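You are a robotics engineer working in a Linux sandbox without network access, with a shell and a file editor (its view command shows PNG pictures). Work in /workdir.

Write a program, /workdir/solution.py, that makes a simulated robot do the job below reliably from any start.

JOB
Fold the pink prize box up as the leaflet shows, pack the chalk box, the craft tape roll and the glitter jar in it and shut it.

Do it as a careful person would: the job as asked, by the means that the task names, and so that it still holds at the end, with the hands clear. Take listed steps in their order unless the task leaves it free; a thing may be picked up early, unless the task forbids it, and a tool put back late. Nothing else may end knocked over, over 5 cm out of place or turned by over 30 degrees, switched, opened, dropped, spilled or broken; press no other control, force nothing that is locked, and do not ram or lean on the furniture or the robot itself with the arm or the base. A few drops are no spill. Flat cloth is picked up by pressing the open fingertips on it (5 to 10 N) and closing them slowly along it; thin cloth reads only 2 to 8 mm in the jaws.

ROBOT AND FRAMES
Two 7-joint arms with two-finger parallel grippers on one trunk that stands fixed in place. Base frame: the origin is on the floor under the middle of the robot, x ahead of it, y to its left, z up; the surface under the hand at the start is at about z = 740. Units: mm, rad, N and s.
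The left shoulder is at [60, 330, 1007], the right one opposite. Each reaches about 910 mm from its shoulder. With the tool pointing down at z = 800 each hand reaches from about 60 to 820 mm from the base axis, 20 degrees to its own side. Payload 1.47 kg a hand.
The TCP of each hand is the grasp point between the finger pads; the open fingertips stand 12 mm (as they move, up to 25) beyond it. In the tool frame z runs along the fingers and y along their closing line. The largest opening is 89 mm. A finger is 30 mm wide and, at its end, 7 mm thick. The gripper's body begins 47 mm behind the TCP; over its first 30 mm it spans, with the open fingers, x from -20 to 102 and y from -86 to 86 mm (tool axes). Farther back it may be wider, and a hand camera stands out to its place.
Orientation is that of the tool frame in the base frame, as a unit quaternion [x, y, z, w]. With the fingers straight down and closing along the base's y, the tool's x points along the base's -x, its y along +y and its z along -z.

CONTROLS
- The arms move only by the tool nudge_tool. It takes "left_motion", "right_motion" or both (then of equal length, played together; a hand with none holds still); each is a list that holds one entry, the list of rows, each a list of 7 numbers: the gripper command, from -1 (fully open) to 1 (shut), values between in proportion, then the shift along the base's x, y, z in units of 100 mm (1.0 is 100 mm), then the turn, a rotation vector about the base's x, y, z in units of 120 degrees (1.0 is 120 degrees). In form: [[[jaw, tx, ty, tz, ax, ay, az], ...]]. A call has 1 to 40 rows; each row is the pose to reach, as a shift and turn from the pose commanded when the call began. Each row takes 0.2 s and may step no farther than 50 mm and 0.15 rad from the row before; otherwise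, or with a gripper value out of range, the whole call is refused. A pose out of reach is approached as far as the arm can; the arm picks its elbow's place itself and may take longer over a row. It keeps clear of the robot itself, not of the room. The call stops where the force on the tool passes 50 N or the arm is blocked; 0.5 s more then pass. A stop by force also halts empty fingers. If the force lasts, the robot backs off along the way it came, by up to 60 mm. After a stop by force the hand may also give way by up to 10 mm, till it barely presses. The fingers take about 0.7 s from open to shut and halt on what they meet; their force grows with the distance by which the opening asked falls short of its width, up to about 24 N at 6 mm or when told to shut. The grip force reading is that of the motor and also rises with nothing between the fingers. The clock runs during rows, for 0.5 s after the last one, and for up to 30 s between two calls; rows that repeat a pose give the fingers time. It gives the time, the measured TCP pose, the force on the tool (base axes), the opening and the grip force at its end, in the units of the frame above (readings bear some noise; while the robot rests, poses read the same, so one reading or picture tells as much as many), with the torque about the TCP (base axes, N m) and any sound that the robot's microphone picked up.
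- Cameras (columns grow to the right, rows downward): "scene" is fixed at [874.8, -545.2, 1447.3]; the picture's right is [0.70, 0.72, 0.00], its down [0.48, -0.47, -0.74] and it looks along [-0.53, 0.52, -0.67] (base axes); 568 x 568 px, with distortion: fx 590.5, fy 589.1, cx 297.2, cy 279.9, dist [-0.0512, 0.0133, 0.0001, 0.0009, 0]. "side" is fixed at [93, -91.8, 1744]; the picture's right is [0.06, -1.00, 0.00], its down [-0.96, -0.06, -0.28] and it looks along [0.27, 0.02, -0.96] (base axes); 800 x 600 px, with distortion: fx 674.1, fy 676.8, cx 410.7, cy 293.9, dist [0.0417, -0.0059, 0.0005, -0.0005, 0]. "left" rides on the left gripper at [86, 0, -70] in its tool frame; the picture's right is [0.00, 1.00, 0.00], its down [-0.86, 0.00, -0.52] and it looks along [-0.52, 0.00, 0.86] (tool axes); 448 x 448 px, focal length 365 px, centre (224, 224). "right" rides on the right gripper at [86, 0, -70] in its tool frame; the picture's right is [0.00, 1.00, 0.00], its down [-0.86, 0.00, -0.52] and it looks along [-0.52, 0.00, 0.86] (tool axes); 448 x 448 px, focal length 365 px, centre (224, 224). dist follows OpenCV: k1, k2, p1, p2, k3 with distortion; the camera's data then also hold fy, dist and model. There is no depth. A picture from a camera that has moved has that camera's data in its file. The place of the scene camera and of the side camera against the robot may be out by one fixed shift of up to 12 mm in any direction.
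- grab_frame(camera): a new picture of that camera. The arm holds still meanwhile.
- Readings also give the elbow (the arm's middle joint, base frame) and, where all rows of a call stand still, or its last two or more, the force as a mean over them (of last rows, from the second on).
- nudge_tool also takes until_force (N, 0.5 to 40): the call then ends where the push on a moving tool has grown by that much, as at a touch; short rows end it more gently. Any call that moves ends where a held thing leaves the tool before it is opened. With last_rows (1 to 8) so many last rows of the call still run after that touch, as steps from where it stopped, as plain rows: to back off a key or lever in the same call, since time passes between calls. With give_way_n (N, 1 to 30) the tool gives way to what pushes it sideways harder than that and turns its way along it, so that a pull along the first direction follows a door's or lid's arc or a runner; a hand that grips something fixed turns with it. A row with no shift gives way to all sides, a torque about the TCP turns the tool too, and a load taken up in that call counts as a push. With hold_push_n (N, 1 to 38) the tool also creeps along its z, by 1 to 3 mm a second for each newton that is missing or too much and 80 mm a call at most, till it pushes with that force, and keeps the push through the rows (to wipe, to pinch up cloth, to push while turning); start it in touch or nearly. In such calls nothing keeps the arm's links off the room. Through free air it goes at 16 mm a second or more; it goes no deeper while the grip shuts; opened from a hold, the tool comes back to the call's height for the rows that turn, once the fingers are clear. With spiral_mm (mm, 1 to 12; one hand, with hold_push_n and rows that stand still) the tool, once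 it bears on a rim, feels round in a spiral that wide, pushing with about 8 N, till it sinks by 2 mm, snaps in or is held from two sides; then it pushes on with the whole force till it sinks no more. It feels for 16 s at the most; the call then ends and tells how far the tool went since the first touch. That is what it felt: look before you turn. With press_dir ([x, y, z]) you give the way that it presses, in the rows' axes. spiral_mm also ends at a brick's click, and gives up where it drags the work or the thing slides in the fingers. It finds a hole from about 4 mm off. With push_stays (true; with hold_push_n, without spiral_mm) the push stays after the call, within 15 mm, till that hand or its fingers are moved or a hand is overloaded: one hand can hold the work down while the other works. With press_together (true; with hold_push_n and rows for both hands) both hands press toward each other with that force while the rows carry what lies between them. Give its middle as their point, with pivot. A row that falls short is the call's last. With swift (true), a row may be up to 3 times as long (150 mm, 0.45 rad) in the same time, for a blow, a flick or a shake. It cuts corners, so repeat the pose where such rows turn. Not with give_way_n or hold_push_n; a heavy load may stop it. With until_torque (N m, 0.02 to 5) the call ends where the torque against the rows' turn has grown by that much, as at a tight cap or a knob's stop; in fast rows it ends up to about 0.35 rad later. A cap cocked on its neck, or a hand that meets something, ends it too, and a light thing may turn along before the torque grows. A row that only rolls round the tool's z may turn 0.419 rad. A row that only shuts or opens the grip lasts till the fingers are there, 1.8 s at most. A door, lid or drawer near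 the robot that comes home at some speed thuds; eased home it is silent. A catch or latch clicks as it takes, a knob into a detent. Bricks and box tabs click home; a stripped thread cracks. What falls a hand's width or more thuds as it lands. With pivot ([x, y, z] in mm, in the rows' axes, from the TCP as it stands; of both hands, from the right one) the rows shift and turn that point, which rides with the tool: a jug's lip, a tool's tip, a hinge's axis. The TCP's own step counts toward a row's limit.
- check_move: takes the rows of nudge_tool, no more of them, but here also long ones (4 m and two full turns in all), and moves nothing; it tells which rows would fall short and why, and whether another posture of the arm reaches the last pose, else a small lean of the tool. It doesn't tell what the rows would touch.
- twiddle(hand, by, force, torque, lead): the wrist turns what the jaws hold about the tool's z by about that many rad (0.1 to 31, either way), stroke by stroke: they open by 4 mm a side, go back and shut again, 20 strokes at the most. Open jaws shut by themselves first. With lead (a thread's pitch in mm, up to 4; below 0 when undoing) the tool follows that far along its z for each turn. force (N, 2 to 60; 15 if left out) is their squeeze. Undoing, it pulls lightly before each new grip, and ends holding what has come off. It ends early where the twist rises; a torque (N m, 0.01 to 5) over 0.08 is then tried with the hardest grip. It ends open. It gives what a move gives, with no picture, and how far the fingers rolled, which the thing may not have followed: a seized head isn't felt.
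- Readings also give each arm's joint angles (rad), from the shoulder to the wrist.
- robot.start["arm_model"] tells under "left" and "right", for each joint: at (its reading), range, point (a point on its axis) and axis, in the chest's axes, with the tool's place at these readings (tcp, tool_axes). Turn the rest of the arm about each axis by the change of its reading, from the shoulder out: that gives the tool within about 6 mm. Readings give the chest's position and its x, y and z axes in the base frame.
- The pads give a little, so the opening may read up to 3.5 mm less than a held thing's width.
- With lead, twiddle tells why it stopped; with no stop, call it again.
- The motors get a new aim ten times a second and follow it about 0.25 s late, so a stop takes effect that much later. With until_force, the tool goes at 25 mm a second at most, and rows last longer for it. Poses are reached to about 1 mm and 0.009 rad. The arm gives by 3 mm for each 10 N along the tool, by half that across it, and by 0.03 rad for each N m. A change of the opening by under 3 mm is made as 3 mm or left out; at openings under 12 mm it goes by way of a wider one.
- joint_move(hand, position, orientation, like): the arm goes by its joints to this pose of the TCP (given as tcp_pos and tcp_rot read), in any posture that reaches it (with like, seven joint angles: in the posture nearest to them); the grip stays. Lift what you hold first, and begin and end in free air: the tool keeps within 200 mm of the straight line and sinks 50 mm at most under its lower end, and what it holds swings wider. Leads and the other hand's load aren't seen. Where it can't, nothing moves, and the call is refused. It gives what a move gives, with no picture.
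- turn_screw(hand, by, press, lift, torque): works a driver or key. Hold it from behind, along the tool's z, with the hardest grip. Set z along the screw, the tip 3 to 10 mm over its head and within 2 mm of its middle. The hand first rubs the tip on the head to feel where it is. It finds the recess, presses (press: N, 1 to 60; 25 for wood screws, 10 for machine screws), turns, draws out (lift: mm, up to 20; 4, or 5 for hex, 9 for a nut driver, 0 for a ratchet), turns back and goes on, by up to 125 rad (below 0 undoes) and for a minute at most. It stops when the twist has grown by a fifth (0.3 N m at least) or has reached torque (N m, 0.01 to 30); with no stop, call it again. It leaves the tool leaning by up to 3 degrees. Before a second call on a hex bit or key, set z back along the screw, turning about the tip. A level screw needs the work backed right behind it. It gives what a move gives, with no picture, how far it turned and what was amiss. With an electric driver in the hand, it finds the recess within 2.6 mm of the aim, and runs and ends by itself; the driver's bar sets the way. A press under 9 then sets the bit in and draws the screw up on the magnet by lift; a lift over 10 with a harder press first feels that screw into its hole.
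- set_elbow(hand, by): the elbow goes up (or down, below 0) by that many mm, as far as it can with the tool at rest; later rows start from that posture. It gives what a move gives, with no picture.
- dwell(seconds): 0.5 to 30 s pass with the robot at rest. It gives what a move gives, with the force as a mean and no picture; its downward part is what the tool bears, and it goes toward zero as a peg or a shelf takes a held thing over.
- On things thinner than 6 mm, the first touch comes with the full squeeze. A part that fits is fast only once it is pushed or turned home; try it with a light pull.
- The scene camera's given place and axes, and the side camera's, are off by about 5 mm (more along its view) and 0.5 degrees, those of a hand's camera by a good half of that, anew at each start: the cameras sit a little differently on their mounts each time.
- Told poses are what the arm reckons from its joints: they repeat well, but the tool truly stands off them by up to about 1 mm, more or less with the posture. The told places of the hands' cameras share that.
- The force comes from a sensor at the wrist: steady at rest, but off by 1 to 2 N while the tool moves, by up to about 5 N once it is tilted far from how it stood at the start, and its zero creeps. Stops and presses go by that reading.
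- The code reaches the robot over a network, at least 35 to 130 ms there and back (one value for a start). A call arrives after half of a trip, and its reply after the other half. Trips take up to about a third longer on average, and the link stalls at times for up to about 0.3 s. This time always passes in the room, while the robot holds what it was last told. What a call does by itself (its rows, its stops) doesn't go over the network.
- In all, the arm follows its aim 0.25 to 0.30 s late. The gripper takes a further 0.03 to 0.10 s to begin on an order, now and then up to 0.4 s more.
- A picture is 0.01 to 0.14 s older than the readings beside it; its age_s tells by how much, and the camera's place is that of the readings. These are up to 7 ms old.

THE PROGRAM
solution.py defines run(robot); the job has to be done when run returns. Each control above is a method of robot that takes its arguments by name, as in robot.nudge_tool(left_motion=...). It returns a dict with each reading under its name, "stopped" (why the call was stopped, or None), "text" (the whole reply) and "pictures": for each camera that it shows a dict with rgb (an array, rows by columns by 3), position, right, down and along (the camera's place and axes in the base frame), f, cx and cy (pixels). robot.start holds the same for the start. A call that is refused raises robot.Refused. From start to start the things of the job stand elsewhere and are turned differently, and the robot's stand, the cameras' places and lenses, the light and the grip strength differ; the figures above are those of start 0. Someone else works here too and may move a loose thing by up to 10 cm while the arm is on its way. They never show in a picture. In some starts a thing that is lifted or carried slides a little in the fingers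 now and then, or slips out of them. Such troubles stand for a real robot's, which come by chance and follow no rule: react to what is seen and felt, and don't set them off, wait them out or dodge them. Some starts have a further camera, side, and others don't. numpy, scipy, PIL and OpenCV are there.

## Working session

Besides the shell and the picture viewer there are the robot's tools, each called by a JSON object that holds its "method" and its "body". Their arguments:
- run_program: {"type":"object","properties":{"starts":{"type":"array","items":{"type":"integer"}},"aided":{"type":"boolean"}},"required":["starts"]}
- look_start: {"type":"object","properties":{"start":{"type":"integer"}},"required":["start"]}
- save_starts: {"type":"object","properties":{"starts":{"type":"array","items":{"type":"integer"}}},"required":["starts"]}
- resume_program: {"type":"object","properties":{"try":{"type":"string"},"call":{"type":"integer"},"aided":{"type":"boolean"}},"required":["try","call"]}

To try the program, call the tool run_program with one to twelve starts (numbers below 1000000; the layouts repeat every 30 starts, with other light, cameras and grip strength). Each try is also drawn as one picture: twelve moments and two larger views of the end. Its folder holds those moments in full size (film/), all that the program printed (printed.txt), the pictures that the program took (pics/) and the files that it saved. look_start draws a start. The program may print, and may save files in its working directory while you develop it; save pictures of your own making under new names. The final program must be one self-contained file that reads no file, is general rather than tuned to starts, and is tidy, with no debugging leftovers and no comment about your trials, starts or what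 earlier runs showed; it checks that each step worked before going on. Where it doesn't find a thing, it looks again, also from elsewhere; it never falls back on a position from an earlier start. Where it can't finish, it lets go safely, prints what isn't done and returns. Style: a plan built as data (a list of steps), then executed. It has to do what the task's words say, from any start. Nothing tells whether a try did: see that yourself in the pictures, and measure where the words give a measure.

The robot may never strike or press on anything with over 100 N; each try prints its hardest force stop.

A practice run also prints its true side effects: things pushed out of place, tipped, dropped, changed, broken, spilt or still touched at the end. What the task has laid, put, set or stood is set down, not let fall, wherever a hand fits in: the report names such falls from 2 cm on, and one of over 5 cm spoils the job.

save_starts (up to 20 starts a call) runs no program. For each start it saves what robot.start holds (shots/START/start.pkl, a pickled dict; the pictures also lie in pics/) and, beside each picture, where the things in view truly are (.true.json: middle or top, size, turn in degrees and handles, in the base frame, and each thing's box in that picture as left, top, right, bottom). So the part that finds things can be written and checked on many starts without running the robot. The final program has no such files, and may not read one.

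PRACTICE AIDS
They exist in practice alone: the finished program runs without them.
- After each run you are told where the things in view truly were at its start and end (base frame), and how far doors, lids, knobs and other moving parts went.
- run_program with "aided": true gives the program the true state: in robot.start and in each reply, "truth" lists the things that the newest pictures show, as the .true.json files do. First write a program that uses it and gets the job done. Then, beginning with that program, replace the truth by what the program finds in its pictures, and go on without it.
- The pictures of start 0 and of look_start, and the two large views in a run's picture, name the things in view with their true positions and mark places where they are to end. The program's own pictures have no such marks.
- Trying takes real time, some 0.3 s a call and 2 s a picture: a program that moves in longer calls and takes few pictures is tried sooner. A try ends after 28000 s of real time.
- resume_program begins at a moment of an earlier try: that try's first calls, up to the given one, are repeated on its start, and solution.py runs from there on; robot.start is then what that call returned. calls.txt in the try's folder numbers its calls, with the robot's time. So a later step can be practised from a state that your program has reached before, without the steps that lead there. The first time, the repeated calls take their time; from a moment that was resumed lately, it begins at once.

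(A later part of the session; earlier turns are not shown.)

```bash
cd /workdir/dev; sed -n '/^== 18 .*try 0/,/^== 18 .*try 1/p' ../runs/037_start9/log.txt | cut -c1-170 | sed 's/shut_lid:[0-9]* //'
```

```text
== 18 shut the lid try 0 call 362 t=700
#363 _spy_look:1523 look:665 l(0.2,-0.8,210.4) F(-1,0,0) w89 | ~=453,-90,0.0
   look#364 err(1.2,0.3,-0.4) a0.94 B=42/41 T=93/87 I=87/92
#365 l(-0.8,76.5,61.7) F(-0,-0,0) w40 | 
#366 bear_on:677 touch:584 l(0.4,75.3,48.2) F(-0,0,1) w40 | ~=453,-90,-0.5
#367 bear_on:682 push:588 l(1.4,75.3,47.5) F(-3,1,14) w40 g3 | 
#368 r(-0.3,-221.4,68.0) F(-0,0,-0) w0 g22 | 
#369 r(-0.0,-76.5,164.2) F(-0,-0,0) w0 g22 | lid=5 F=90 ~=454,-90,-0.5
#370 r(0.1,-37.3,78.1) F(-0,-0,3) w0 g22 | B=91 bF=90 bN=90 lid=51 ~=453,-90,-0.5
#371 rise:577 l(-1.1,76.4,53.7) F(-1,-0,-0) w39 | F=89
#372 l(0.6,129.6,130.3) F(-0,-0,0) w48 | lid=50 cr=407,-91,761,t0 gl=502,-92,763,t0
#373 r(0.1,-33.9,72.8) F(-1,-1,2) w0 g22 | lid=59
#374 l(-0.1,50.4,126.0) F(-0,-0,0) w48 | 
#375 l(0.7,34.8,109.4) F(-0,3,2) w49 | B=90 lid=61 flap=99
#376 l(0.9,41.4,70.5) F(-3,5,10) w42 g5 r(0.2,-29.4,64.0) F(-6,-5,14) w0 g22 | lid=73 flap=96 T=88 ~=453,-90,0.0
#377 l(-0.6,55.7,79.5) F(-1,-0,0) w40 | B=91 lid=72 flap=95 stopped in row 4 (left hand): the held thing left 
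#378 l(-0.7,100.7,134.6) F(-0,-0,-0) w40 | 
#379 r(0.2,-28.9,63.9) F(-8,-5,19) w0 g22 | ~=453,-90,-0.5 cr=408,-91,761,t0
#380 push:588 r(0.3,-28.9,64.1) F(-5,-5,13) w0 g22 | ch=455,-91,761,t0
#381 dwell:599 | ~=454,-90,-0.5 gl=503,-91,763,t0
#382 rise:577 r(0.7,-27.8,139.7) F(-0,0,0) w0 g22 | B=71 bF=88 bN=88 lid=53 flap=58 ~=454,-89,-0.5 cr=408,-90,761,t0
#383 park:719 r(54.3,-353.7,219.3) F(-0,0,-0) w50 | lid=42 ~=454,-88,0.0
#384 dwell:599 | 
#385 _spy_look:1523 look:665 l(0.5,70.2,170.1) F(-1,-0,0) w89 | 
   look#386 err(1.5,-0.2,-0.1) a0.82 B=40/71 lid=56/42 flap=80/58 T=93/88 I=87/92
   -> miss 77.7
#387 park:719 l(36.8,265.0,218.5) F(-0,-0,-0) w50 | B=50 ~=454,-89,-0.5
#388 park:722 straighte:613 l(36.5,264.7,218.4) F(-0,0,0) w50 | 
#389 park:722 straighte:613 l(36.5,264.8,218.3) F(-1,-0,0) w50 | 
== 18 shut the lid try 1 call 389 t=772
```

```bash
cd /workdir/dev; for s in 18 10 11 15 5; do echo "-- $s"; sed -n '/^== 18 .*try 0/,$p' ../runs/037_start$s/log.txt | grep -v "park\|_spy_look\|bear_on\|rise\|dwell\|^==\|END\|!!\|miss" | sed -n '1p;7,12p' | cut -c1-150 | sed 's/shut_lid:[0-9]* //; s/ ~=.*//; s/ \(cr\|gl\|ch\)=.*//'; done; echo; sed -n '/^== 18 .*try 1/,$p' ../runs/037_start9/log.txt | grep "shut_lid" | grep -v "park\|_spy_look\|bear_on\|rise\|dwell" | sed -n '2,11p;17,20p' | cut -c1-150 | sed 's/shut_lid:[0-9]* //; s/ ~=.*//; s/ \(cr\|gl\|ch\)=.*//'
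```

```text
-- 18
   look#360 err(0.4,0.6,0.3) a0.95 B=42/41 T=93/88 I=87/91
#369 r(0.6,-33.9,73.6) F(1,-2,4) w0 g22 | lid=59
#370 l(-0.4,50.2,125.7) F(0,-0,0) w49 |
#371 l(0.6,35.6,108.9) F(1,2,1) w49 | B=90 lid=61 flap=99
#372 l(-1.0,42.0,63.8) F(-0,2,-0) w41 r(0.3,-29.1,61.7) F(-1,-3,8) w0 g22 | lid=78 flap=97
#373 l(0.7,100.9,134.7) F(0,0,0) w40 | B=91 lid=81
#374 r(0.3,-27.6,52.4) F(-0,-2,6) w0 g22 | lid=92 flap=88
-- 10
   look#369 err(0.2,-1.9,-0.2) a0.95 B=42/41 T=93/88 I=87/92
#378 r(0.9,-33.8,74.6) F(1,-1,4) w0 g21 | lid=55
#379 l(0.5,51.3,125.6) F(-2,0,2) w49 | lid=57 flap=65
#380 l(0.7,34.9,110.0) F(-1,2,3) w49 | B=89 lid=60 flap=103
#381 l(-0.2,41.8,64.5) F(-1,4,1) w40 r(0.6,-28.6,61.3) F(-3,-3,8) w0 g21 | B=90 lid=77
#382 l(-0.1,100.6,135.7) F(-1,0,1) w40 | lid=79 flap=97
#383 r(0.6,-26.9,52.3) F(-1,-1,5) w0 g20 | lid=91 flap=89
-- 11
   look#372 err(1.4,-1.7,-0.5) a0.95 B=43/41 T=93/88 I=87/91
#382 r(0.6,-34.6,73.8) F(0,-2,2) w0 g21 | lid=55
#383 l(0.1,50.7,126.1) F(0,0,1) w49 | lid=57 flap=66
#384 l(0.0,35.0,109.0) F(0,2,2) w49 | B=88 bF=89 bN=89 lid=61 flap=101
#385 l(-0.3,41.9,65.0) F(-0,3,0) w40 r(0.8,-29.3,61.4) F(-2,-2,6) w0 g21 | lid=79 flap=98
#386 l(0.5,51.5,74.6) F(-0,0,1) w39 | bN=90 flap=95 stopped in row 3 (left hand): the held thing left 
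#387 l(0.1,101.5,135.2) F(0,0,0) w39 | bN=89 lid=80 flap=94
-- 15
   look#395 err(0.6,-0.2,-0.2) a0.92 B=41/41 T=93/86 I=87/94
#404 r(0.6,-34.2,73.4) F(1,-0,3) w0 g22 | lid=57
#405 l(-0.3,50.0,126.3) F(-1,1,0) w49 | lid=58 flap=61
#406 l(0.1,35.1,109.1) F(-2,3,1) w49 | B=89 lid=61 flap=99
#407 l(-0.6,42.3,64.2) F(-2,3,-1) w40 r(0.5,-29.2,60.8) F(-1,-2,7) w0 g22 | lid=79 flap=96
#408 l(-0.1,101.0,135.0) F(-1,1,0) w40 | lid=81 flap=95
#409 r(0.6,-27.3,52.0) F(-0,0,4) w0 g22 | B=90 lid=92 flap=88
-- 5
   look#372 err(1.0,-1.8,-0.4) a0.95 B=42/41 T=93/86 I=87/93
#382 r(-0.1,-33.9,74.6) F(-2,-0,3) w0 g21 | lid=54
#383 l(0.5,50.9,126.3) F(0,0,1) w49 | lid=56 flap=66
#384 l(-0.1,34.3,108.6) F(-0,2,1) w49 | B=86 bF=89 bN=89 lid=63 flap=100
#385 l(-0.6,41.0,64.6) F(-1,2,0) w40 r(-0.3,-29.0,60.8) F(-1,-0,3) w0 g22 | lid=82 flap=92
#386 l(-0.4,100.9,134.4) F(-0,-0,0) w40 | wF=89 wN=88
#387 r(-0.3,-27.2,53.1) F(-1,1,3) w0 g21 | B=87 lid=91 flap=88

#395 r(-0.1,-170.8,95.5) F(-0,0,-1) w0 g23 |
#396 r(0.6,-27.6,130.5) F(-0,0,0) w0 g23 | B=74 lid=52
#397 r(0.0,-38.0,78.3) F(-1,-0,0) w0 g23 | B=83 bF=89 bN=89 lid=63
#399 l(0.5,129.6,130.5) F(-0,0,0) w49 | SF=90 lid=62 wN=90
#400 r(0.2,-33.8,72.5) F(-0,0,2) w0 g23 | B=85 lid=68
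#401 l(-0.4,50.4,125.9) F(-0,0,0) w49 | 
#402 l(1.0,35.2,108.9) F(1,3,1) w49 | B=84 lid=69 flap=86
#403 l(1.8,42.1,72.4) F(-3,7,12) w41 g10 r(0.7,-29.8,64.9) F(-7,-5,16) w0 g22 | B=86 lid=77 flap=84
#404 l(-0.4,58.3,83.0) F(-0,-0,0) w40 | B=88 lid=84 wF=90 flap=55
#405 l(0.6,101.1,135.5) F(-0,-0,-0) w40 |
#421 r(2.4,-37.7,82.2) F(1,-1,6) w0 g21 | B=81 bF=90 lid=62
#423 l(0.3,129.6,130.2) F(0,-1,-0) w49 | B=83 bF=89 bN=89 lid=63
#424 r(1.0,-33.0,72.4) F(0,-0,1) w0 g21 | B=84 lid=70
#425 l(-0.7,49.9,126.6) F(-0,0,0) w49 |
```

```bash
cd /workdir/dev; for s in 10 15 18; do echo "-- $s"; sed -n '/^== 1 .*try 0/,/^== 2 .*/p' ../runs/037_start$s/log.txt | grep "lift_edge\|touch\|bear_on" | head -$([ $s = 15 ] && echo 14 || echo 7) | cut -c1-130 | sed 's/[a-z_]*:[0-9]* //g; s/ \(cr\|gl\|ch\)=.*//'; done; sed -n '/^== 17 .*try 0/,/^== 17 .*try 1/p' ../runs/037_start15/log.txt | tail -7 | cut -c1-200; grep -h -A3 "^== 17 .*try 1" ../runs/037_start15/log.txt | cut -c1-200
```

```text
-- 10
#27 l(-0.1,44.7,8.9) F(-1,-0,2) w30 | 
#28 l(0.6,44.9,8.2) F(-8,8,27) w32 g5 | 
#29 l(0.7,44.8,8.3) F(-6,6,27) w32 g4 | 
#33 r(-107.2,9.3,2.3) F(0,-0,0) w70 | 
#35 r(-87.6,11.3,4.4) F(-5,0,8) w72 g5 | 
#36 r(-38.1,10.7,19.1) F(-0,-0,0) w70 | ~=469,-258,-4.0
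#41 r(-108.0,10.7,2.2) F(0,0,0) w70 | 
-- 15
#29 l(-0.3,44.8,9.0) F(-0,0,1) w30 | 
#30 l(0.3,44.6,8.5) F(-6,7,29) w32 g5 | 
#31 l(0.2,44.7,8.6) F(-5,4,27) w32 g4 | 
#35 r(-106.6,10.1,2.2) F(0,-0,1) w70 | 
#37 r(-87.0,9.8,4.3) F(-2,0,6) w70 |
#38 r(-35.9,9.2,19.1) F(-0,-0,0) w70 | 
#44 r(-107.4,10.0,2.2) F(0,-0,0) w70 | 
#46 r(-88.4,10.5,4.1) F(-1,0,6) w70 | ~=406,-142,0.5
#47 r(-37.6,9.4,19.5) F(-0,0,0) w70 |
#53 r(-106.9,9.4,2.5) F(-0,-0,0) w70 | 
#55 r(-96.3,9.4,1.4) F(-14,0,2) w73 g8 | ~=408,-142,1.0
#56 r(-88.8,8.2,16.8) F(-17,-3,2) w74 g9 | SN=19 ~=412,-142,2.0
#57 r(-77.1,8.6,34.7) F(-15,-3,10) w74 g10 | SN=45 ~=413,-142,2.0
#64 r(-95.8,11.1,7.1) F(-11,2,2) w72 g7 | 
-- 18
#27 l(-0.2,44.9,9.4) F(0,-0,1) w30 | 
#28 l(0.4,44.9,8.7) F(-5,5,30) w32 g5 | 
#29 l(0.2,44.9,8.8) F(-4,3,28) w31 g4 | 
#33 r(-107.3,10.5,3.1) F(0,0,0) w70 | 
#35 r(-96.5,10.6,2.8) F(-14,1,5) w73 g9 | ~=393,-80,-0.5
#36 r(-91.8,9.4,18.3) F(-13,-0,0) w73 g7 | SN=19 ~=395,-80,0.0
#37 r(-82.2,9.5,34.1) F(-13,-2,6) w73 g8 | SN=41
#371 pack:1329 touch:584 l(-175.8,132.6,2.9) F(-1,1,0) w50 | 
#372 pack:1332 l(-176.1,132.6,3.6) F(-1,0,-0) w34 g18 | gl=267,37,762,t0
#373 pack:1344 l(-175.7,132.3,35.0) F(-1,0,-0) w30 | gl=268,46,760,t0 stopped in row 2 (left hand): the held thing left 
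#374 pack:1344 l(-176.2,132.3,33.8) F(-1,0,-0) w30 | 
#375 pack:1347 rise:577 l(-176.3,132.7,94.2) F(-1,0,-0) w30 | 
   -> miss inf
== 17 pack the glitter jar try 1 call 375 t=722
== 17 pack the glitter jar try 1 call 375 t=722
#376 pack:1317 park:719 r(47.7,-356.4,218.7) F(1,1,0) w50 | 
#377 _spy_look:1523 look:665 l(-0.2,-0.7,209.7) F(-1,0,0) w89 | ~=446,-91,2.0
   look#378 err(0.8,0.1,-0.2) a0.92 T=93/86 I=87/94
```

```bash
cd /workdir && wc -l dev/src/*.py && cat dev/src/1_model.py dev/src/3_arms.py
```

```text
  173 dev/src/1_model.py
  276 dev/src/2_vision.py
  168 dev/src/3_arms.py
  123 dev/src/4_job.py
  321 dev/src/5_fold.py
  187 dev/src/6_lid.py
  105 dev/src/7_pack.py
   56 dev/src/8_plan.py
  112 dev/src/spy.py
   37 dev/src/truth.py
 1558 total
"""Fold the pink prize box, pack the chalk box, the tape roll and the glitter jar, and shut it.

Lengths are in mm and angles in degrees. Most places are given in the box frame: its origin is under
the middle of the box's floor, u runs across the blank away from the robot, v runs from the lid toward
the front wall and h is the height over the board. Azimuths turn from u toward v.
"""
from collections import namedtuple
from contextlib import suppress

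import cv2
import numpy as np
from scipy.spatial.transform import Rotation

NEAR, FAR = -1, 1
BACK, FRONT = -1, 1
TABLE_Z = 740.0
BOARD = 8.0
CARD = 3.0


class Trouble(Exception):
    """An attempt at a step cannot go on."""


def sind(angle):
    return np.sin(np.radians(angle))


def cosd(angle):
    return np.cos(np.radians(angle))


def heading(azimuth):
    return np.array([cosd(azimuth), sind(azimuth), 0.0])


def wrap(angle, period=360):
    return (angle + period / 2) % period - period / 2


def turn_matrix(axis, angle):
    x, y, z = axis
    cross = np.array([[0, -z, y], [z, 0, -x], [-y, x, 0]])
    return np.eye(3) + sind(angle) * cross + (1 - cosd(angle)) * cross @ cross


# ---------------------------------------------------------------------------------------------------
# The blank: convex panels as they lie flat, each hinged to its parent.

Panel = namedtuple('Panel', 'parent hinge outward outline level', defaults=[CARD / 2])


def side_name(side):
    return 'near side' if side == NEAR else 'far side'


def ear_name(side, end):
    return f"{'near' if side == NEAR else 'far'} {'back' if end == BACK else 'front'} ear"


def wing_name(side):
    return 'near wing' if side == NEAR else 'far wing'


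def blank_panels():
    def strip(v0, v1, half0, half1):
        return [(-half0, v0), (half0, v0), (half1, v1), (-half1, v1)]

    panels = {
        'floor': Panel(None, (0, -71.2), 90, strip(-72, 72, 86.5, 86.5), 0.7),
        'front': Panel('floor', (0, 71.2), 90, strip(72, 120, 86.8, 86.8), 0.7),
        'rim': Panel('front', (0, 120), 90, strip(120, 126, 82.7, 82.7)),
        'inner': Panel('rim', (0, 126), 90, strip(126, 169.8, 82.7, 80.2)),
        'back': Panel(None, (0, -71.2), -90, strip(-72, -120, 85.7, 85.7), 0.7),
        'lid': Panel('back', (0, -120), -90, strip(-120, -252.5, 81.5, 81.5)),
        'flap': Panel('lid', (0, -252.5), -90, strip(-252.5, -290.5, 76.6, 65.1)),
    }
    wall = [(86.5, -68), (133.4, -68), (133.4, 68), (86.5, 68)]
    wing = [(81.5, -125), (91.5, -128), (102, -137.6), (112.3, -152.3), (120.8, -167.7), (120.8, -230), (81.5, -244)]
    tab = [(30, 169.8), (63, 169.8), (62, 174.1), (31, 174.1)]
    slot = [(29.1, 62.7), (64.9, 62.7), (64.9, 66.8), (29.1, 66.8)]
    for side in (NEAR, FAR):
        def mirrored(outline, end=FRONT):
            return [(side * u, end * v) for u, v in outline]

        panels[side_name(side)] = Panel('floor', (side * 86.5, 0), 90 - 90 * side, mirrored(wall))
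        panels[wing_name(side)] = Panel('lid', (side * 81.5, 0), 90 - 90 * side, mirrored(wing))
        panels[f'tab {side}'] = Panel('inner', (0, 169.8), 90, mirrored(tab))
        panels[f'slot {side}'] = Panel('floor', (0, 0), 90, mirrored(slot))
        for end, tip in ((BACK, 123.5), (FRONT, 127.2)):
            ear = [(88.9, 68.5), (131.4, 68.5), (131.4, tip - 18), (121.4, tip), (88.9, tip)]
            panels[ear_name(side, end)] = Panel(side_name(side), (0, end * 68.5), end * 90, mirrored(ear, end))
    return panels


PANELS = blank_panels()
PLACE = ('x', 'y', 'z', 'yaw')


def panel_frames(state):
    """Turn and shift that carry each flat panel to where it is; state holds PLACE and the fold angles."""
    frames = {None: (turn_matrix((0, 0, 1), state['yaw']), np.array([state['x'], state['y'], state['z']]))}
    for name, panel in PANELS.items():
        fold = turn_matrix(heading(panel.outward - 90), state[name])
        hinge = np.array([*panel.hinge, panel.level])
        turn, shift = frames[panel.parent]
        frames[name] = turn @ fold, shift + turn @ (hinge - fold @ hinge)
    return frames


def carried_by(name):
    """The panel and all that hang on it."""
    return [name] + [n for child, panel in PANELS.items() if panel.parent == name for n in carried_by(child)]


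CLEAR, PINK, CUT, HIDDEN = range(4)
MOST_FACES = 9
Shape = namedtuple('Shape', 'normals offsets kinds points tangents')


def panel_shape(name):
    """The faces of a flat panel, and points with their tangents along its cut and creased edges."""
    panel = PANELS[name]
    creases = [panel] + [p for p in PANELS.values() if p.parent == name]
    outline = np.array([(*corner, 0.0) for corner in panel.outline])
    hole = name.startswith('slot')
    faces = [((0, 0, 1), CARD + 0.01 * hole, CUT if hole else PINK), ((0, 0, -1), -0.01 * hole, PINK)]
    points, tangents = [], []
    for a, b in zip(outline, np.roll(outline, -1, axis=0)):
        length = np.linalg.norm(b - a)
        tangent = (b - a) / length
        normal = np.cross(tangent, (0, 0, 1))
        normal *= np.sign(normal @ (a - outline.mean(axis=0)))
        creased = any(abs((np.array([a, b]) - (*p.hinge, 0)) @ heading(p.outward)).max() < 1 for p in creases)
        grown = 0.2 * CARD if creased else 0
        faces.append((normal, normal @ a + grown, PINK if creased else CUT))
        count = max(1, int(length // 6))
        for share in (np.arange(count) + 0.5) / count:
            for height in (0, CARD)[hole:]:
                points.append(a + share * (b - a) + grown * normal + (0, 0, height))
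                tangents.append(tangent)
    faces += [faces[0]] * (MOST_FACES - len(faces))
    return Shape(*(np.array(column) for column in (*zip(*faces), points, tangents)))


SHAPES = {name: panel_shape(name) for name in PANELS}


def hand_solids(position, turn, width):
    """Roomy boxes round the fingers, body and camera of a hand, as (normals, offsets, kinds)."""
    half = width / 2
    boxes = [((-19, half - 3, -35), (19, half + 17, 29)), ((-19, -half - 17, -35), (19, 3 - half, 29)),
             ((-16, -half - 45, -65), (16, half + 45, -15)), ((-42, -58, -300), (42, 58, -44)),
             ((66, -20, -100), (106, 20, -50)), ((-60, -20, -120), (0, 20, -68))]
    normals = np.vstack([turn.T, -turn.T, [turn[:, 0]] * (MOST_FACES - 6)])
    return [(normals, np.r_[high, np.negative(low), [high[0]] * (MOST_FACES - 6)] + normals @ position,
             np.full(MOST_FACES, HIDDEN)) for low, high in boxes]


def cast(solids, origin, rays):
    """What each ray meets first among convex solids, and how far off."""
    kind, reach = np.full(len(rays), CLEAR), np.full(len(rays), np.inf)
    for normals, offsets, kinds in solids:
        slope = rays @ normals.T
        slope[slope == 0] = 1e-12
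        crossing = (offsets - normals @ origin) / slope
        entering = np.where(slope < 0, crossing, -np.inf)
        enter, leave = entering.max(axis=1), np.where(slope > 0, crossing, np.inf).min(axis=1)
        hit = (enter > 0) & (enter < leave) & (enter < reach)
        kind[hit], reach[hit] = kinds[entering[hit].argmax(axis=1)], enter[hit]
    return kind, reach


# ---------------------------------------------------------------------------------------------------
# Moving the arms. A pose is [x, y, z of the TCP, azimuth of the hand's camera, lean toward x,
# lean toward y, opening]; the lean is that of the hand's upper end.

HANDS = ('left', 'right')
DOWN = Rotation.from_quat([0, 1, 0, 0])
OPEN = 89.0
SHOULDERS = {'left': (60, 330), 'right': (60, -330)}
MIRROR = {'left': -1, 'right': 1}


def tip_reach(width):
    """How far the fingertips stand beyond the TCP."""
    return np.sqrt(55 ** 2 - (width / 2 - 8.8) ** 2) - 29.3


def orientation(pose):
    lean = Rotation.from_rotvec([-pose[5], pose[4], 0], degrees=True)
    return lean * Rotation.from_euler('z', pose[3] - 180, degrees=True) * DOWN


def bearing(hand, place):
    """The azimuth of a place as seen from the shoulder."""
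    x, y = place[:2] - np.array(SHOULDERS[hand])
    return np.degrees(np.arctan2(y, x))


def shifted(pose, shift, width=None):
    return np.r_[pose[:3] + shift, pose[3:6], pose[6] if width is None else width]


class Arms:
    """Plays ways made of poses, and keeps track of the pose that each arm was last told."""

    def __init__(self, robot):
        self.robot, self.reading = robot, robot.start
        self.heard = ''
        rolls = {hand: np.degrees(self.reading[hand + '_joint angles'][6]) for hand in HANDS}
        self.told = {hand: np.r_[0, 0, 0, -MIRROR[hand] * rolls[hand], 0, 0, OPEN] for hand in HANDS}
        self.told = {hand: self.measured(hand) for hand in HANDS}

    def measured(self, hand):
        turn = Rotation.from_quat(self.reading[hand + '_tcp_rot'])
        up = -turn.apply([0, 0, 1])
        lean = up[:2] * np.degrees(np.arccos(np.clip(up[2], -1, 1))) / max(np.hypot(*up[:2]), 1e-9)
        camera = (Rotation.from_rotvec([lean[1], -lean[0], 0], degrees=True) * turn).apply([1, 0, 0])
        before = self.told[hand]
        azimuth = before[3] + wrap(np.degrees(np.arctan2(camera[1], camera[0])) - before[3])
        return np.r_[self.reading[hand + '_tcp_pos'], azimuth, lean, before[6]]

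    def force(self, hand):
        return np.linalg.norm(self.reading[hand + '_contact_force'])

    def width(self, hand):
        return self.reading[hand + '_gripper_width']

    def solids(self):
        return [solid for hand in HANDS for solid in hand_solids(
            np.array(self.reading[hand + '_tcp_pos']), orientation(self.measured(hand)).as_matrix(), self.width(hand))]

    def rows(self, hand, way, step):
        rows, here = [], self.told[hand]
        for pose in way:
            change = pose - here
            turn = np.hypot(*change[4:6]) + abs(change[3])
            count = max(1, int(np.ceil(max(np.linalg.norm(change[:3]) / step, turn / 8))))
            rows += [here + change * (k + 1) / count for k in range(count)]
            here = pose
        return rows

    def motion(self, hand, rows):
        start = self.told[hand]
        back = orientation(start).inv()
        return [[[float(np.clip(1 - 2 * row[6] / OPEN, -1, 1)), *((row[:3] - start[:3]) / 100).tolist(),
                  *((orientation(row) * back).as_rotvec(degrees=True) / 120).tolist()] for row in rows]]

    def play(self, ways, step=40, **options):
        """Play each hand's way, all at once. Gives whether they ran to their ends."""
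        plan = {hand: self.rows(hand, way, step) for hand, way in ways.items()}
        count = max(map(len, plan.values()))
        plan = {hand: rows + rows[-1:] * (count - len(rows)) for hand, rows in plan.items()}
        done = 0
        for _ in range(count // 40 + 8):
            part = {hand: rows[done:done + 40] for hand, rows in plan.items()}
            reply = self.robot.nudge_tool(**{hand + '_motion': self.motion(hand, rows) for hand, rows in part.items()},
                                          **options)
            self.note(reply)
            for hand, rows in part.items():
                self.told[hand] = rows[-1]
                if reply['stopped'] or 'hold_push_n' in options or 'out of reach' in reply['text']:
                    self.told[hand] = self.measured(hand)
            if 'passed its limit' in reply['text'] or 'was blocked' in reply['text']:
                raise Trouble('a hand met something')
            if reply['stopped'] and 'left the tool' not in reply['text']:
                return False
            if reply['stopped']:
                done += int(np.argmin(sum(np.linalg.norm((np.array(rows) - self.told[hand])[:, :6], axis=1)
                                          for hand, rows in part.items())))
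            else:
                done += 40
            if done >= count:
                return True
        raise Trouble('the arm keeps stopping')

    def note(self, reply):
        self.reading = reply
        self.heard += reply['text'].partition('heard:')[2].partition('\n')[0]

    def move(self, hand, *way, step=40, **options):
        return self.play({hand: way}, step, **options)

    def travel(self, hand, *way, step=40, **options):
        """A move that ends in free air, where the pose that is read is the pose that the arm was told."""
        finished = self.move(hand, *way, step=step, **options)
        error = self.measured(hand) - self.told[hand]
        self.told[hand] = self.told[hand] + error * (1 if np.linalg.norm(error[:3]) > 1.5 else 0.5)
        return finished

    def reach(self, hand, *way, step=40):
        """Travel, and make sure of having arrived."""
        self.travel(hand, *way, step=step)
        if np.linalg.norm((self.told[hand] - way[-1])[:3]) > 3:
            self.travel(hand, way[-1], step=step)
        if np.linalg.norm((self.told[hand] - way[-1])[:3]) > 6:
            raise Trouble(f'the {hand} hand cannot get there')

    def rise(self, hand, by, width=None):
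        self.travel(hand, shifted(self.told[hand], (0, 0, by), width))

    def set_width(self, hand, width, rows=3):
        self.move(hand, *[shifted(self.told[hand], 0, width)] * rows)

    def touch(self, hand, pose, force, step=3):
        """Go toward a pose until something is felt. Gives whether it was."""
        return not self.move(hand, pose, step=step, until_force=force)

    def push(self, hand, force, direction, way=None, step=3, **options):
        way = way or [self.told[hand]] * 5
        self.move(hand, *way, step=step, hold_push_n=force, press_dir=[float(k) for k in direction], **options)

    def insist(self, hand, pose, most):
        """Make up for the give of the arm until the tool itself is at the pose, with a force up to most."""
        for _ in range(4):
            error = (pose - self.measured(hand))[:3]
            if np.linalg.norm(error) < 1.2 or self.force(hand) > most:
                return
            self.move(hand, shifted(self.told[hand], error * min(1, 5 / np.linalg.norm(error))), step=3)

    def dwell(self, seconds):
        self.note(self.robot.dwell(seconds=seconds))

    def askew(self, hand):
        """How far the upper arm has twisted, in rad; it drifts as the arm works."""
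        return abs(self.reading[hand + '_joint angles'][2])

    def straighten(self, hand):
        """Go back, bit by bit and with the hand in place, to the posture with the elbow straight up."""
        pose, now = self.told[hand], np.array(self.reading[hand + '_joint angles'])
        aim = bearing(hand, pose)
        upright = np.radians([MIRROR[hand] * aim, 0, 0, 118, 0, 66, MIRROR[hand] * (aim - pose[3])])
        stages = int(np.ceil(self.askew(hand) / 0.7))
        for k in range(stages):
            like = now + (upright - now) * (k + 1) / stages
            self.note(self.robot.joint_move(hand=hand, position=pose[:3].tolist(), like=like.tolist(),
                                            orientation=orientation(pose).as_quat().tolist()))
        self.told[hand] = self.measured(hand)
```

```bash
cd /workdir && cat dev/src/4_job.py dev/src/5_fold.py
```

```text
# ---------------------------------------------------------------------------------------------------
# What the program knows about the work, and the moves that all steps share.

DOWNWARD = (0, 0, -1)


class Job:
    def __init__(self, robot):
        self.robot, self.arms = robot, Arms(robot)
        self.gains = {camera: white_gains(picture['rgb']) for camera, picture in robot.start['pictures'].items()}
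        self.mounts = {camera: np.zeros(6) for camera in self.gains}
        x, y, _ = np.mean([robot.start[hand + '_tcp_pos'] for hand in HANDS], axis=0)
        self.state = {**dict.fromkeys(PANELS, 0.0), 'x': x, 'y': y, 'z': TABLE_Z + BOARD, 'yaw': 0.0}
        self.play = {}
        self.posts = dict.fromkeys(HANDS)
        self.sightings = {}
        self.overfold = {}
        self.attempt = 0

    def to_base(self, point):
        return turn_matrix((0, 0, 1), self.state['yaw']) @ point + [self.state[key] for key in 'xyz']

    def to_box(self, points):
        return (points - np.array([self.state[key] for key in 'xyz'])) @ turn_matrix((0, 0, 1), self.state['yaw'])

    def tip(self, u, v, h, camera, width=0.0, lean=(0, 0), pad=None):
        """The pose with the middle of the fingertips at this place, or the tip of the pad on the side named."""
        yaw = self.state['yaw']
        pose = np.r_[0, 0, 0, camera + yaw, turn_matrix((0, 0, 1), yaw)[:2, :2] @ lean, width]
        turn = orientation(pose)
        across = 0 if pad is None else np.sign(turn.apply([0, 1, 0]) @ heading(pad + yaw)) * width / 2
        return shifted(pose, self.to_base([u, v, h]) - turn.apply([0, across, tip_reach(width)]))

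    def view(self, camera):
        picture = self.robot.grab_frame(camera=camera)['pictures'][camera]
        view = View(camera, picture, self.gains[camera], self.mounts[camera], self.arms.solids())
        if camera in HANDS:
            for item in ITEMS:
                sighting = find_item(view, item, self.state['z'])
                if sighting and sighting.misfit < 3.5:
                    self.sightings[item] = sighting
        return view

    def look(self, hand, u, v, camera, *guesses, height=160):
        """Update the state by the guess that fits best, from over this place; from higher up if need be."""
        views = []
        for higher, reach in ((0, 24), (50, 130)):
            self.arms.travel(hand, self.tip(u, v, height + higher, camera, OPEN))
            views.append(self.view(hand))
            states = [track(views, self.state, self.play, guess, reach) for guess in guesses or [{}]]
            fits = [agreement(views, state) for state in states]
            if max(fits) > 0.6:
                self.state = states[np.argmax(fits)]
                return
        raise Trouble('the box does not look as it should')

    def bear_on(self, hand, pose, force):
        """Come down toward the pose until the hand touches, and leave it pressing there."""
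        arms = self.arms
        if not arms.touch(hand, pose, 5, step=5):
            raise Trouble('there is nothing to hold down')
        home = np.r_[SHOULDERS[hand] - pose[:2], 0]
        ease = 0.06 * force * home / np.linalg.norm(home)
        for _ in range(2):
            arms.push(hand, force, DOWNWARD, [shifted(arms.told[hand], ease)] * 4, push_stays=True)
            ease = np.clip(0.2 * np.array(arms.reading[hand + '_contact_force']) * (1, 1, 0), -3, 3)
            if np.linalg.norm(ease) < 1:
                break

    def hold(self, hand, u, v, width, lean):
        """Hold the card down at this place, with the hand leaning toward its own side."""
        def over(h):
            return self.tip(u, v, h, 90 * np.sign(lean), width, (0, lean))

        if self.posts[hand] != (u, v) or np.hypot(*(self.arms.measured(hand) - over(0))[:2]) > 12:
            self.let_go(hand)
            self.arms.reach(hand, over(100), over(60))
            self.bear_on(hand, over(-6), 28)
            self.posts[hand] = (u, v)
            if (self.arms.measured(hand) - over(0))[2] > 16:
                raise Trouble('something is under the holding hand')

    def let_go(self, hand):
        post, self.posts[hand] = self.posts[hand], None
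        if post == 'item':
            here = self.arms.told[hand]
            self.arms.touch(hand, shifted(here, (0, 0, self.state['z'] + tip_reach(here[6]) + 3.5 - here[2])), 3, step=4)
            self.arms.set_width(hand, here[6] + 15)
        if post == 'pinch':
            self.arms.set_width(hand, 32)
        if post:
            self.arms.rise(hand, 85)

    def park(self, hand):
        """Go aside to where the upper arm stands upright, so that it can be untwisted while the hand stays put."""
        arms = self.arms
        self.let_go(hand)
        shoulder_x, shoulder_y = SHOULDERS[hand]
        y = self.state['y'] - 45 - 310 * MIRROR[hand]
        x = shoulder_x + np.sqrt(max(300 ** 2, 460 ** 2 - (y - shoulder_y) ** 2))
        clear = shifted(arms.told[hand], (0, 0, max(0, self.state['z'] + 150 - arms.told[hand][2])))
        arms.travel(hand, clear, np.r_[x, y, TABLE_Z + 250, 0, 0, 0, 50])
        if arms.askew(hand) > 0.3:
            with suppress(self.robot.Refused):
                arms.straighten(hand)

    def stand_clear(self):
        """Let go of everything, go straight up and then aside."""
        for hand in HANDS:
            self.let_go(hand)
            self.arms.rise(hand, max(0, self.state['z'] + 150 - self.arms.told[hand][2]))
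        for hand in HANDS:
            self.park(hand)

    def refit(self):
        """Find the box again with both hands' cameras, after an attempt that went wrong."""
        views = []
        for hand, v, camera in (('left', 130, 90), ('right', -200, -90)):
            self.arms.travel(hand, self.tip(0, v, 220, camera, OPEN))
            views.append(self.view(hand))
        self.state = track(views, self.state, self.play, {}, 130)


# ---------------------------------------------------------------------------------------------------
# The steps. Each gives by how much it missed its aim; nothing or less means that it worked.

SET_SHARE = 0.6
SET_TIME = 10


def find_blank(job):
    """Find the flat blank, and learn from it how the hands' cameras truly sit."""
    arms = job.arms
    views = [job.view(camera) for camera in job.gains]
    for hand in HANDS:
        job.park(hand)
    views += [job.view(hand) for hand in HANDS]
    job.state = search(views, job.state, 330, np.arange(-24, 25, 6), 12)
    job.state = refine(views, job.state, {'x': 20, 'y': 20, 'yaw': 5}, (16, 10, 6))
    if agreement(views, job.state) < 0.15:
        return 1
    views = []
    for camera, height, lean in ((-90, 190, 0), (0, 190, 0), (0, 100, 0), (90, 150, 15)):
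        arms.play({'left': [job.tip(0, 110, height, camera, OPEN, (0, lean))],
                   'right': [job.tip(0, -190, height, -camera, OPEN, (0, -lean))]})
        views += [job.view(hand) for hand in HANDS]
    job.state = search(views, job.state, 120, (-4, 0, 4), 8)
    arms.reach('left', job.tip(0, 30, 80, 90), job.tip(0, 30, 22, 90))
    if not arms.touch('left', job.tip(0, 30, -15, 90), 4):
        return 1
    job.state['z'] += (arms.measured('left') - job.tip(0, 30, CARD - 0.4, 90))[2]
    arms.travel('left', job.tip(0, 30, 160, 90, OPEN))
    views.append(job.view('left'))
    mounts = {hand: job.mounts[hand] for hand in HANDS}
    job.state = refine(views, job.state, {'x': 20, 'y': 20, 'yaw': 5}, (20, 16, 16, 12, 10, 10), mounts=mounts)
    fits = [agreement([view], refine([view], job.state, {'x': 2, 'y': 2, 'yaw': 0.5}, (5, 3))) for view in views]
    miss = max(0.45 - min(fits), 0.7 - np.mean(fits))
    if miss <= 0:
        job.mounts.update(mounts)
    return miss


def overfold(job, name, first, wanted):
    """How far to fold a crease so that it springs back to the wanted angle."""
    if name in job.overfold and job.state[name] > 50:
        job.overfold[name] = min(first + 12, job.overfold[name] + wanted - job.state[name])
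    return job.overfold.setdefault(name, first)


# A panel that lies on the board. The three stances are the right hand's opening and its outward lean: to prise
# the panel up, to get under it and to sweep it over. survey(job, flat, guess) holds the card down and looks.
Flat = namedtuple('Flat', 'name hinge length camera first second sweep aside top wanted least survey')


def survey_side(job, flat, guess):
    """The ears of a side are bent back alike when it is folded far over; the front one is hidden."""
    _, back_ear, front_ear = carried_by(flat.name)
    job.hold('left', 0, 45, 30, 25)
    job.look('right', flat.hinge[0] / 4, -125, -90, {**guess, back_ear: (-45, 5)} if flat.name in job.overfold else guess)
    job.state[front_ear] = job.state[back_ear]
    job.hold('left', 0, 45, 30, 25)


SIDES = [Flat(side_name(side), (side * 86.5, 10), 47, -90, (70, 4), (70, 8), (36, 4), -22, 148, 90, 86, survey_side)
         for side in (NEAR, FAR)]


def edge_pad(job, flat, r, h, stance, along=0):
    """The right hand with the tip of its outer pad r out from the panel's crease."""
    outward = PANELS[flat.name].outward
    out = heading(outward)[:2]
    return job.tip(*(flat.hinge + r * out + (0, along)), h, flat.camera, stance[0], stance[1] * out, outward)


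def lift_edge(job, flat, force, start, end, step):
    """Press the pad on the panel's edge and lift it by friction. Gives whether the pad stayed on it."""
    arms, inward = job.arms, -heading(PANELS[flat.name].outward + job.state['yaw'])
    arms.push('right', force, inward, [arms.told['right']] * 4)
    for low, high in ((start, (start + end) / 2), ((start + end) / 2, end)):
        arc = [shifted(arms.told['right'], flat.length * ((cosd(low) - cosd(a)) * inward + (0, 0, sind(a) - sind(low))))
               for a in np.linspace(low, high, 4)[1:]]
        arms.push('right', force, inward, arc, step=step)
        if (arms.told['right'] - arc[-1])[:3] @ inward > 14:
            return False
    return True


def prise(job, flat):
    """Bend the panel up far enough for a fingertip to get under it. Gives whether that worked."""
    arms, length = job.arms, flat.length

    def pad(r, h, stance=flat.first):
        return edge_pad(job, flat, r, h, stance)

    arms.reach('right', pad(length + 10, 80), pad(length + 9, 7))
    arms.touch('right', pad(length + 9, -4), 3, step=2)
    level = max(-1, (arms.measured('right') - pad(length + 9, 0))[2])
    arms.move('right', pad(length + 2, level + 0.2))
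    lifted = lift_edge(job, flat, min(21, 15 + 2 * job.attempt), 0, 42, 2)
    if lifted:
        arms.travel('right', pad(length + 14, 0.67 * length, flat.second))
    arms.rise('right', 50)
    return lifted


def fold_flat(job, flat):
    """Get a finger under the panel and hold it folded well past square, so that it springs back to square."""
    arms, name, length = job.arms, flat.name, flat.length
    inward = -heading(PANELS[name].outward + job.state['yaw'])

    def pad(r, h, stance=flat.second):
        return edge_pad(job, flat, r, h, stance, flat.aside * (stance == flat.sweep))

    def behind(a, r=length - 9):
        return pad(r * cosd(a) + 1.5 * sind(a), 1.5 + r * sind(a) - 1.5 * cosd(a), flat.sweep)

    flat.survey(job, flat, {name: (0, 115)} if job.attempt else {})
    angle = job.state[name]
    if angle >= flat.least:
        return 0
    if angle < 45:
        if not prise(job, flat):
            return np.inf
        flat.survey(job, flat, {name: 17.0})
        level = max(3, length * sind(17) - 11)
        arms.reach('right', pad(length + 10, 80), pad(length + 10, level))
        arms.move('right', pad(length * cosd(17) + 3, level))
        if not lift_edge(job, flat, 8 + job.attempt, 17, 46, 3):
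            arms.rise('right', 60)
            return np.inf
        here = arms.told['right']
        arms.move('right', *[shifted(here, length * (a * inward + (0, 0, b))) for a, b in ((0.21, 0.15), (0.38, 0.22))],
                  step=4)
    else:
        arms.reach('right', pad(length + 10, 80, flat.sweep), pad(length + 5, length - 24, flat.sweep))
        arms.move('right', behind(min(angle - 15, 75), length - 13), step=10)
    top = overfold(job, name, flat.top, flat.wanted)
    arms.move('right', behind(90, length - 11), *[behind(a) for a in range(105, int(top) - 4, 15)], behind(top), step=4)
    arms.insist('right', behind(top), 14)
    arms.dwell(SET_TIME)
    clear = SET_SHARE * top - 20
    arms.move('right', *[behind(a) for a in np.arange(top - 15, clear, -15)], behind(clear), step=8)
    arms.travel('right', pad((length - 9) * cosd(clear) + 6, 80, flat.sweep))
    job.state[name] = flat.wanted
    flat.survey(job, flat, {name: (0, 115)})
    job.play.update(dict.fromkeys(carried_by(name), 3))
    return flat.least - job.state[name]


def fold_ear(job, side, end, hand, post):
    """Turn the ear in between the nearly shut fingers, then push it farther with the corner of one pad."""
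    arms, name = job.arms, ear_name(side, end)
    hinge = np.array([side * 86.5, end * 68.5])

    def along(a):
        return np.array([-side * sind(a), end * cosd(a)])

    def fork(a, h=22, width=6, wide=1):
        return job.tip(*(hinge + 38 * along(a) + (side * wide, 0)), h, side * end * (a - 90), width)

    def behind(a, h=13):
        corner = hinge + 42 * along(a) + 1.5 * along(a - 90)
        return job.tip(*(corner - (side * 14.5, 0)), h, 0, 30, (0, end * 12), end * 90)

    other = HANDS[hand == 'left']
    if job.posts[hand]:
        job.hold(other, *post)
        job.let_go(hand)
    job.hold(other, *post)
    job.look(hand, side * 55, end * 60, -side * end * 90, {name: (-45, 110)} if job.attempt else {})
    if job.state[name] < 86:
        start = max(0, job.state[name])
        wide = 12 if start < 20 else 0
        arms.reach(hand, fork(start, 90, 64, wide), fork(start, 22, 64, wide))
        arms.move(hand, fork(start, 22, 30, wide / 3), *[fork(start)] * 3)
        arms.move(hand, *[fork(a) for a in np.linspace(start, 90, 14)], step=20)
        top = overfold(job, name, 150, 90)
        arms.move(hand, job.tip(side * 40, end * 72, 18, 0, 30, (0, end * 6), end * 90),
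                  *[behind(a) for a in np.linspace(95, top, 7)], step=8)
        arms.dwell(SET_TIME)
        arms.move(hand, *[behind(a) for a in np.linspace(top, 78, 5)[1:]], step=12)
        arms.travel(hand, behind(78, 90))
        job.state[name] = 90
        job.look(hand, side * 45, end * 50, 0, {name: (-30, 120)})
    return 86 - job.state[name]


def side_grip(job, side, h=24, width=0, pitch=0):
    """The right hand astride a side wall, with the tray pitched up about its back crease."""
    v = 44 - (h - 24) * 0.47
    return job.tip(side * 86.5, -72 + v * cosd(pitch) - h * sind(pitch), v * sind(pitch) + h * cosd(pitch),
                   -90, width, (0, -25 - pitch))


def pinch_side(job, side):
    job.arms.reach('right', side_grip(job, side, 100, 36), side_grip(job, side, 24, 36))
    job.arms.move('right', side_grip(job, side, 24, 12), *[side_grip(job, side)] * 3)
    job.posts['right'] = 'pinch'
    job.state[side_name(side)] = 90


def look_at_front(job):
    job.look('left', 0, 75, 0, {'front': (0, 95), 'rim': (0, 100), 'inner': (0, 110)})


def raise_front(job):
    """Tip the tray so that the front lifts off the board, get a finger under it and stand it up."""
    arms = job.arms

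    def fork(v, h, lean, width):
        return job.tip(0, v, h, 0, width, (0, lean))

    def arc(a, width=8, r=72):
        return fork(72 + r * cosd(a), 1.5 + r * sind(a), 90 - a, width)

    job.let_go('left')
    job.let_go('right')
    if job.attempt:
        look_at_front(job)
    else:
        job.look('left', 0, 75, 0)
    if job.state['front'] < 35:
        arms.reach('left', fork(200, 150, 45, 50))
        if abs(job.state['far side'] - 90) > 3:
            pinch_side(job, FAR)
            job.let_go('right')
        pinch_side(job, NEAR)
        arms.move('right', *[side_grip(job, NEAR, pitch=a) for a in (3, 6, 9, 12, 14)])
        arms.reach('left', fork(187, 103, 45, 50))
        arms.move('left', fork(137, 53, 45, 50), step=15)
        shares = np.linspace(0, 1, 7)[1:]
        arms.play({'left': [fork(137 - 14 * k, 53, 45, 50 - 42 * k) for k in shares],
                   'right': [side_grip(job, NEAR, pitch=14 * (1 - k)) for k in shares]})
        arms.move('left', *[arc(a) for a in range(50, 91, 5)], fork(66, 73, -4, 8))
        arms.dwell(8)
        arms.move('left', *[arc(a) for a in range(90, 54, -5)], arc(55, 30), arc(55, 30))
        arms.travel('left', arc(55, 30, 130))
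        job.state['front'] = 50
        job.look('left', 0, 75, 0, {'front': (0, 95)})
        job.play.update(front=3, rim=3, inner=3)
    return 35 - job.state['front']


def on_inner_wall(front, roll, r):
    """The place (v, h) on the inner wall's face, r from its crease, with the rim and it turned by roll."""
    return (np.array([72, 1.5]) + 48 * heading(front)[:2] + 6 * heading(front + roll / 2)[:2]
            + r * heading(front + roll)[:2] + 1.5 * heading(front + roll - 90)[:2])


def bend_inner_wall(job):
    """Stand the front wall up and bend the inner wall level, ending with the left hand astride both."""
    arms = job.arms

    def pusher(v, h, lean, width=0):
        return job.tip(0, v, h, 0, width, (0, lean), -90)

    def behind(a, width=OPEN):
        return job.tip(0, 74 + 48 * cosd(a), max(4, 48 * sind(a) - 9), 0, width, (0, 20), 90)

    front, rolled = job.state['front'], job.state['rim'] + job.state['inner']
    if rolled < 60:
        first = max(15, front - 18)
        v, h = on_inner_wall(first, rolled, 30)
        arms.reach('left', pusher(v + 25, h + 50, 40), pusher(v + 6, h + 4, 40))
        stages = ((50, 5, 40), (65, 25, 30), (80, 40, 15), (91, 55, 8), (91, 75, 8), (91, 90, 8))
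        arms.move('left', *[pusher(*(on_inner_wall(angle, max(roll, rolled), 30) + (3, 0)), lean)
                            for angle, roll, lean in stages if angle > first], step=6)
        v, h = on_inner_wall(91, 90, 28)
        arms.move('left', pusher(v - 3, h, 0), pusher(v - 3, h, 0, 42), pusher(v - 3, h, 8, 42), step=6)
    else:
        outside = shifted(behind(front), 10 * heading(90 + job.state['yaw']))
        arms.reach('left', shifted(outside, (0, 0, 80)), outside)
        arms.move('left', *[behind(a) for a in np.linspace(front, 89, 8)], behind(89, 65), behind(89, 42), step=5)
    for roll, lean in ((110, 8), (125, 6)):
        v, h = on_inner_wall(91, roll, 28)
        arms.move('left', pusher(v, h, lean, 75 - v), step=5)


def squeeze_inner_wall(job):
    """Bring the inner wall's foot to the front wall. Its tabs scrape the floor, so it is pinched very low."""
    arms = job.arms

    def astride(inside, h, outside=75):
        return job.tip(0, (inside + outside) / 2, h, 0, outside - inside)

    arms.move('left', astride(43, 32), astride(44, 11), step=4)
    for h in (5, 2.5, 7, 1):
        arms.move('left', astride(47, h + 1), astride(52, h), astride(57, h), astride(62, h), astride(62, h),
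                  *[job.tip(0, 68.5, h, 0)] * 4, step=3)
        together = arms.width('left') < 13
        arms.move('left', *[astride(46, h + 3, 76)] * 3)
        if together:
            break
    arms.travel('left', job.tip(0, 66, 25, 0, 30), job.tip(0, 69, 80, 0, 30))


def roll_inner_wall(job):
    """Push the inner wall over the ears, squeeze it to the front wall and press the tabs home."""
    arms = job.arms
    if job.posts['right'] != 'pinch':
        look_at_front(job)
        pinch_side(job, NEAR)
    arms.heard = ''
    if job.state['front'] < 80 or job.state['rim'] + job.state['inner'] < 150:
        bend_inner_wall(job)
        squeeze_inner_wall(job)
    job.state.update(front=89.5, rim=85, inner=95)
    job.look('left', 0, 50, 0, {'front': (0, 95)})
    if job.state['front'] < 80:
        look_at_front(job)
        return 1
    arms.reach('left', job.tip(0, 68, 80, 0), job.tip(0, 68, 62, 0))
    if arms.touch('left', job.tip(0, 68, 42, 0), 5, step=2):
        arms.push('left', 13, DOWNWARD)
        arms.push('left', 20 + 5 * job.attempt, DOWNWARD)
    arms.rise('left', 40)
    if 'click' not in arms.heard and not job.attempt:
        return 1
    job.state.update(front=89.5, rim=93, inner=87)
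    job.state.update(dict.fromkeys([*map(side_name, (NEAR, FAR)), ear_name(NEAR, FRONT), ear_name(FAR, FRONT)], 90))
    job.play = {ear_name(side, BACK): 2 for side in (NEAR, FAR)}
    return 0
```

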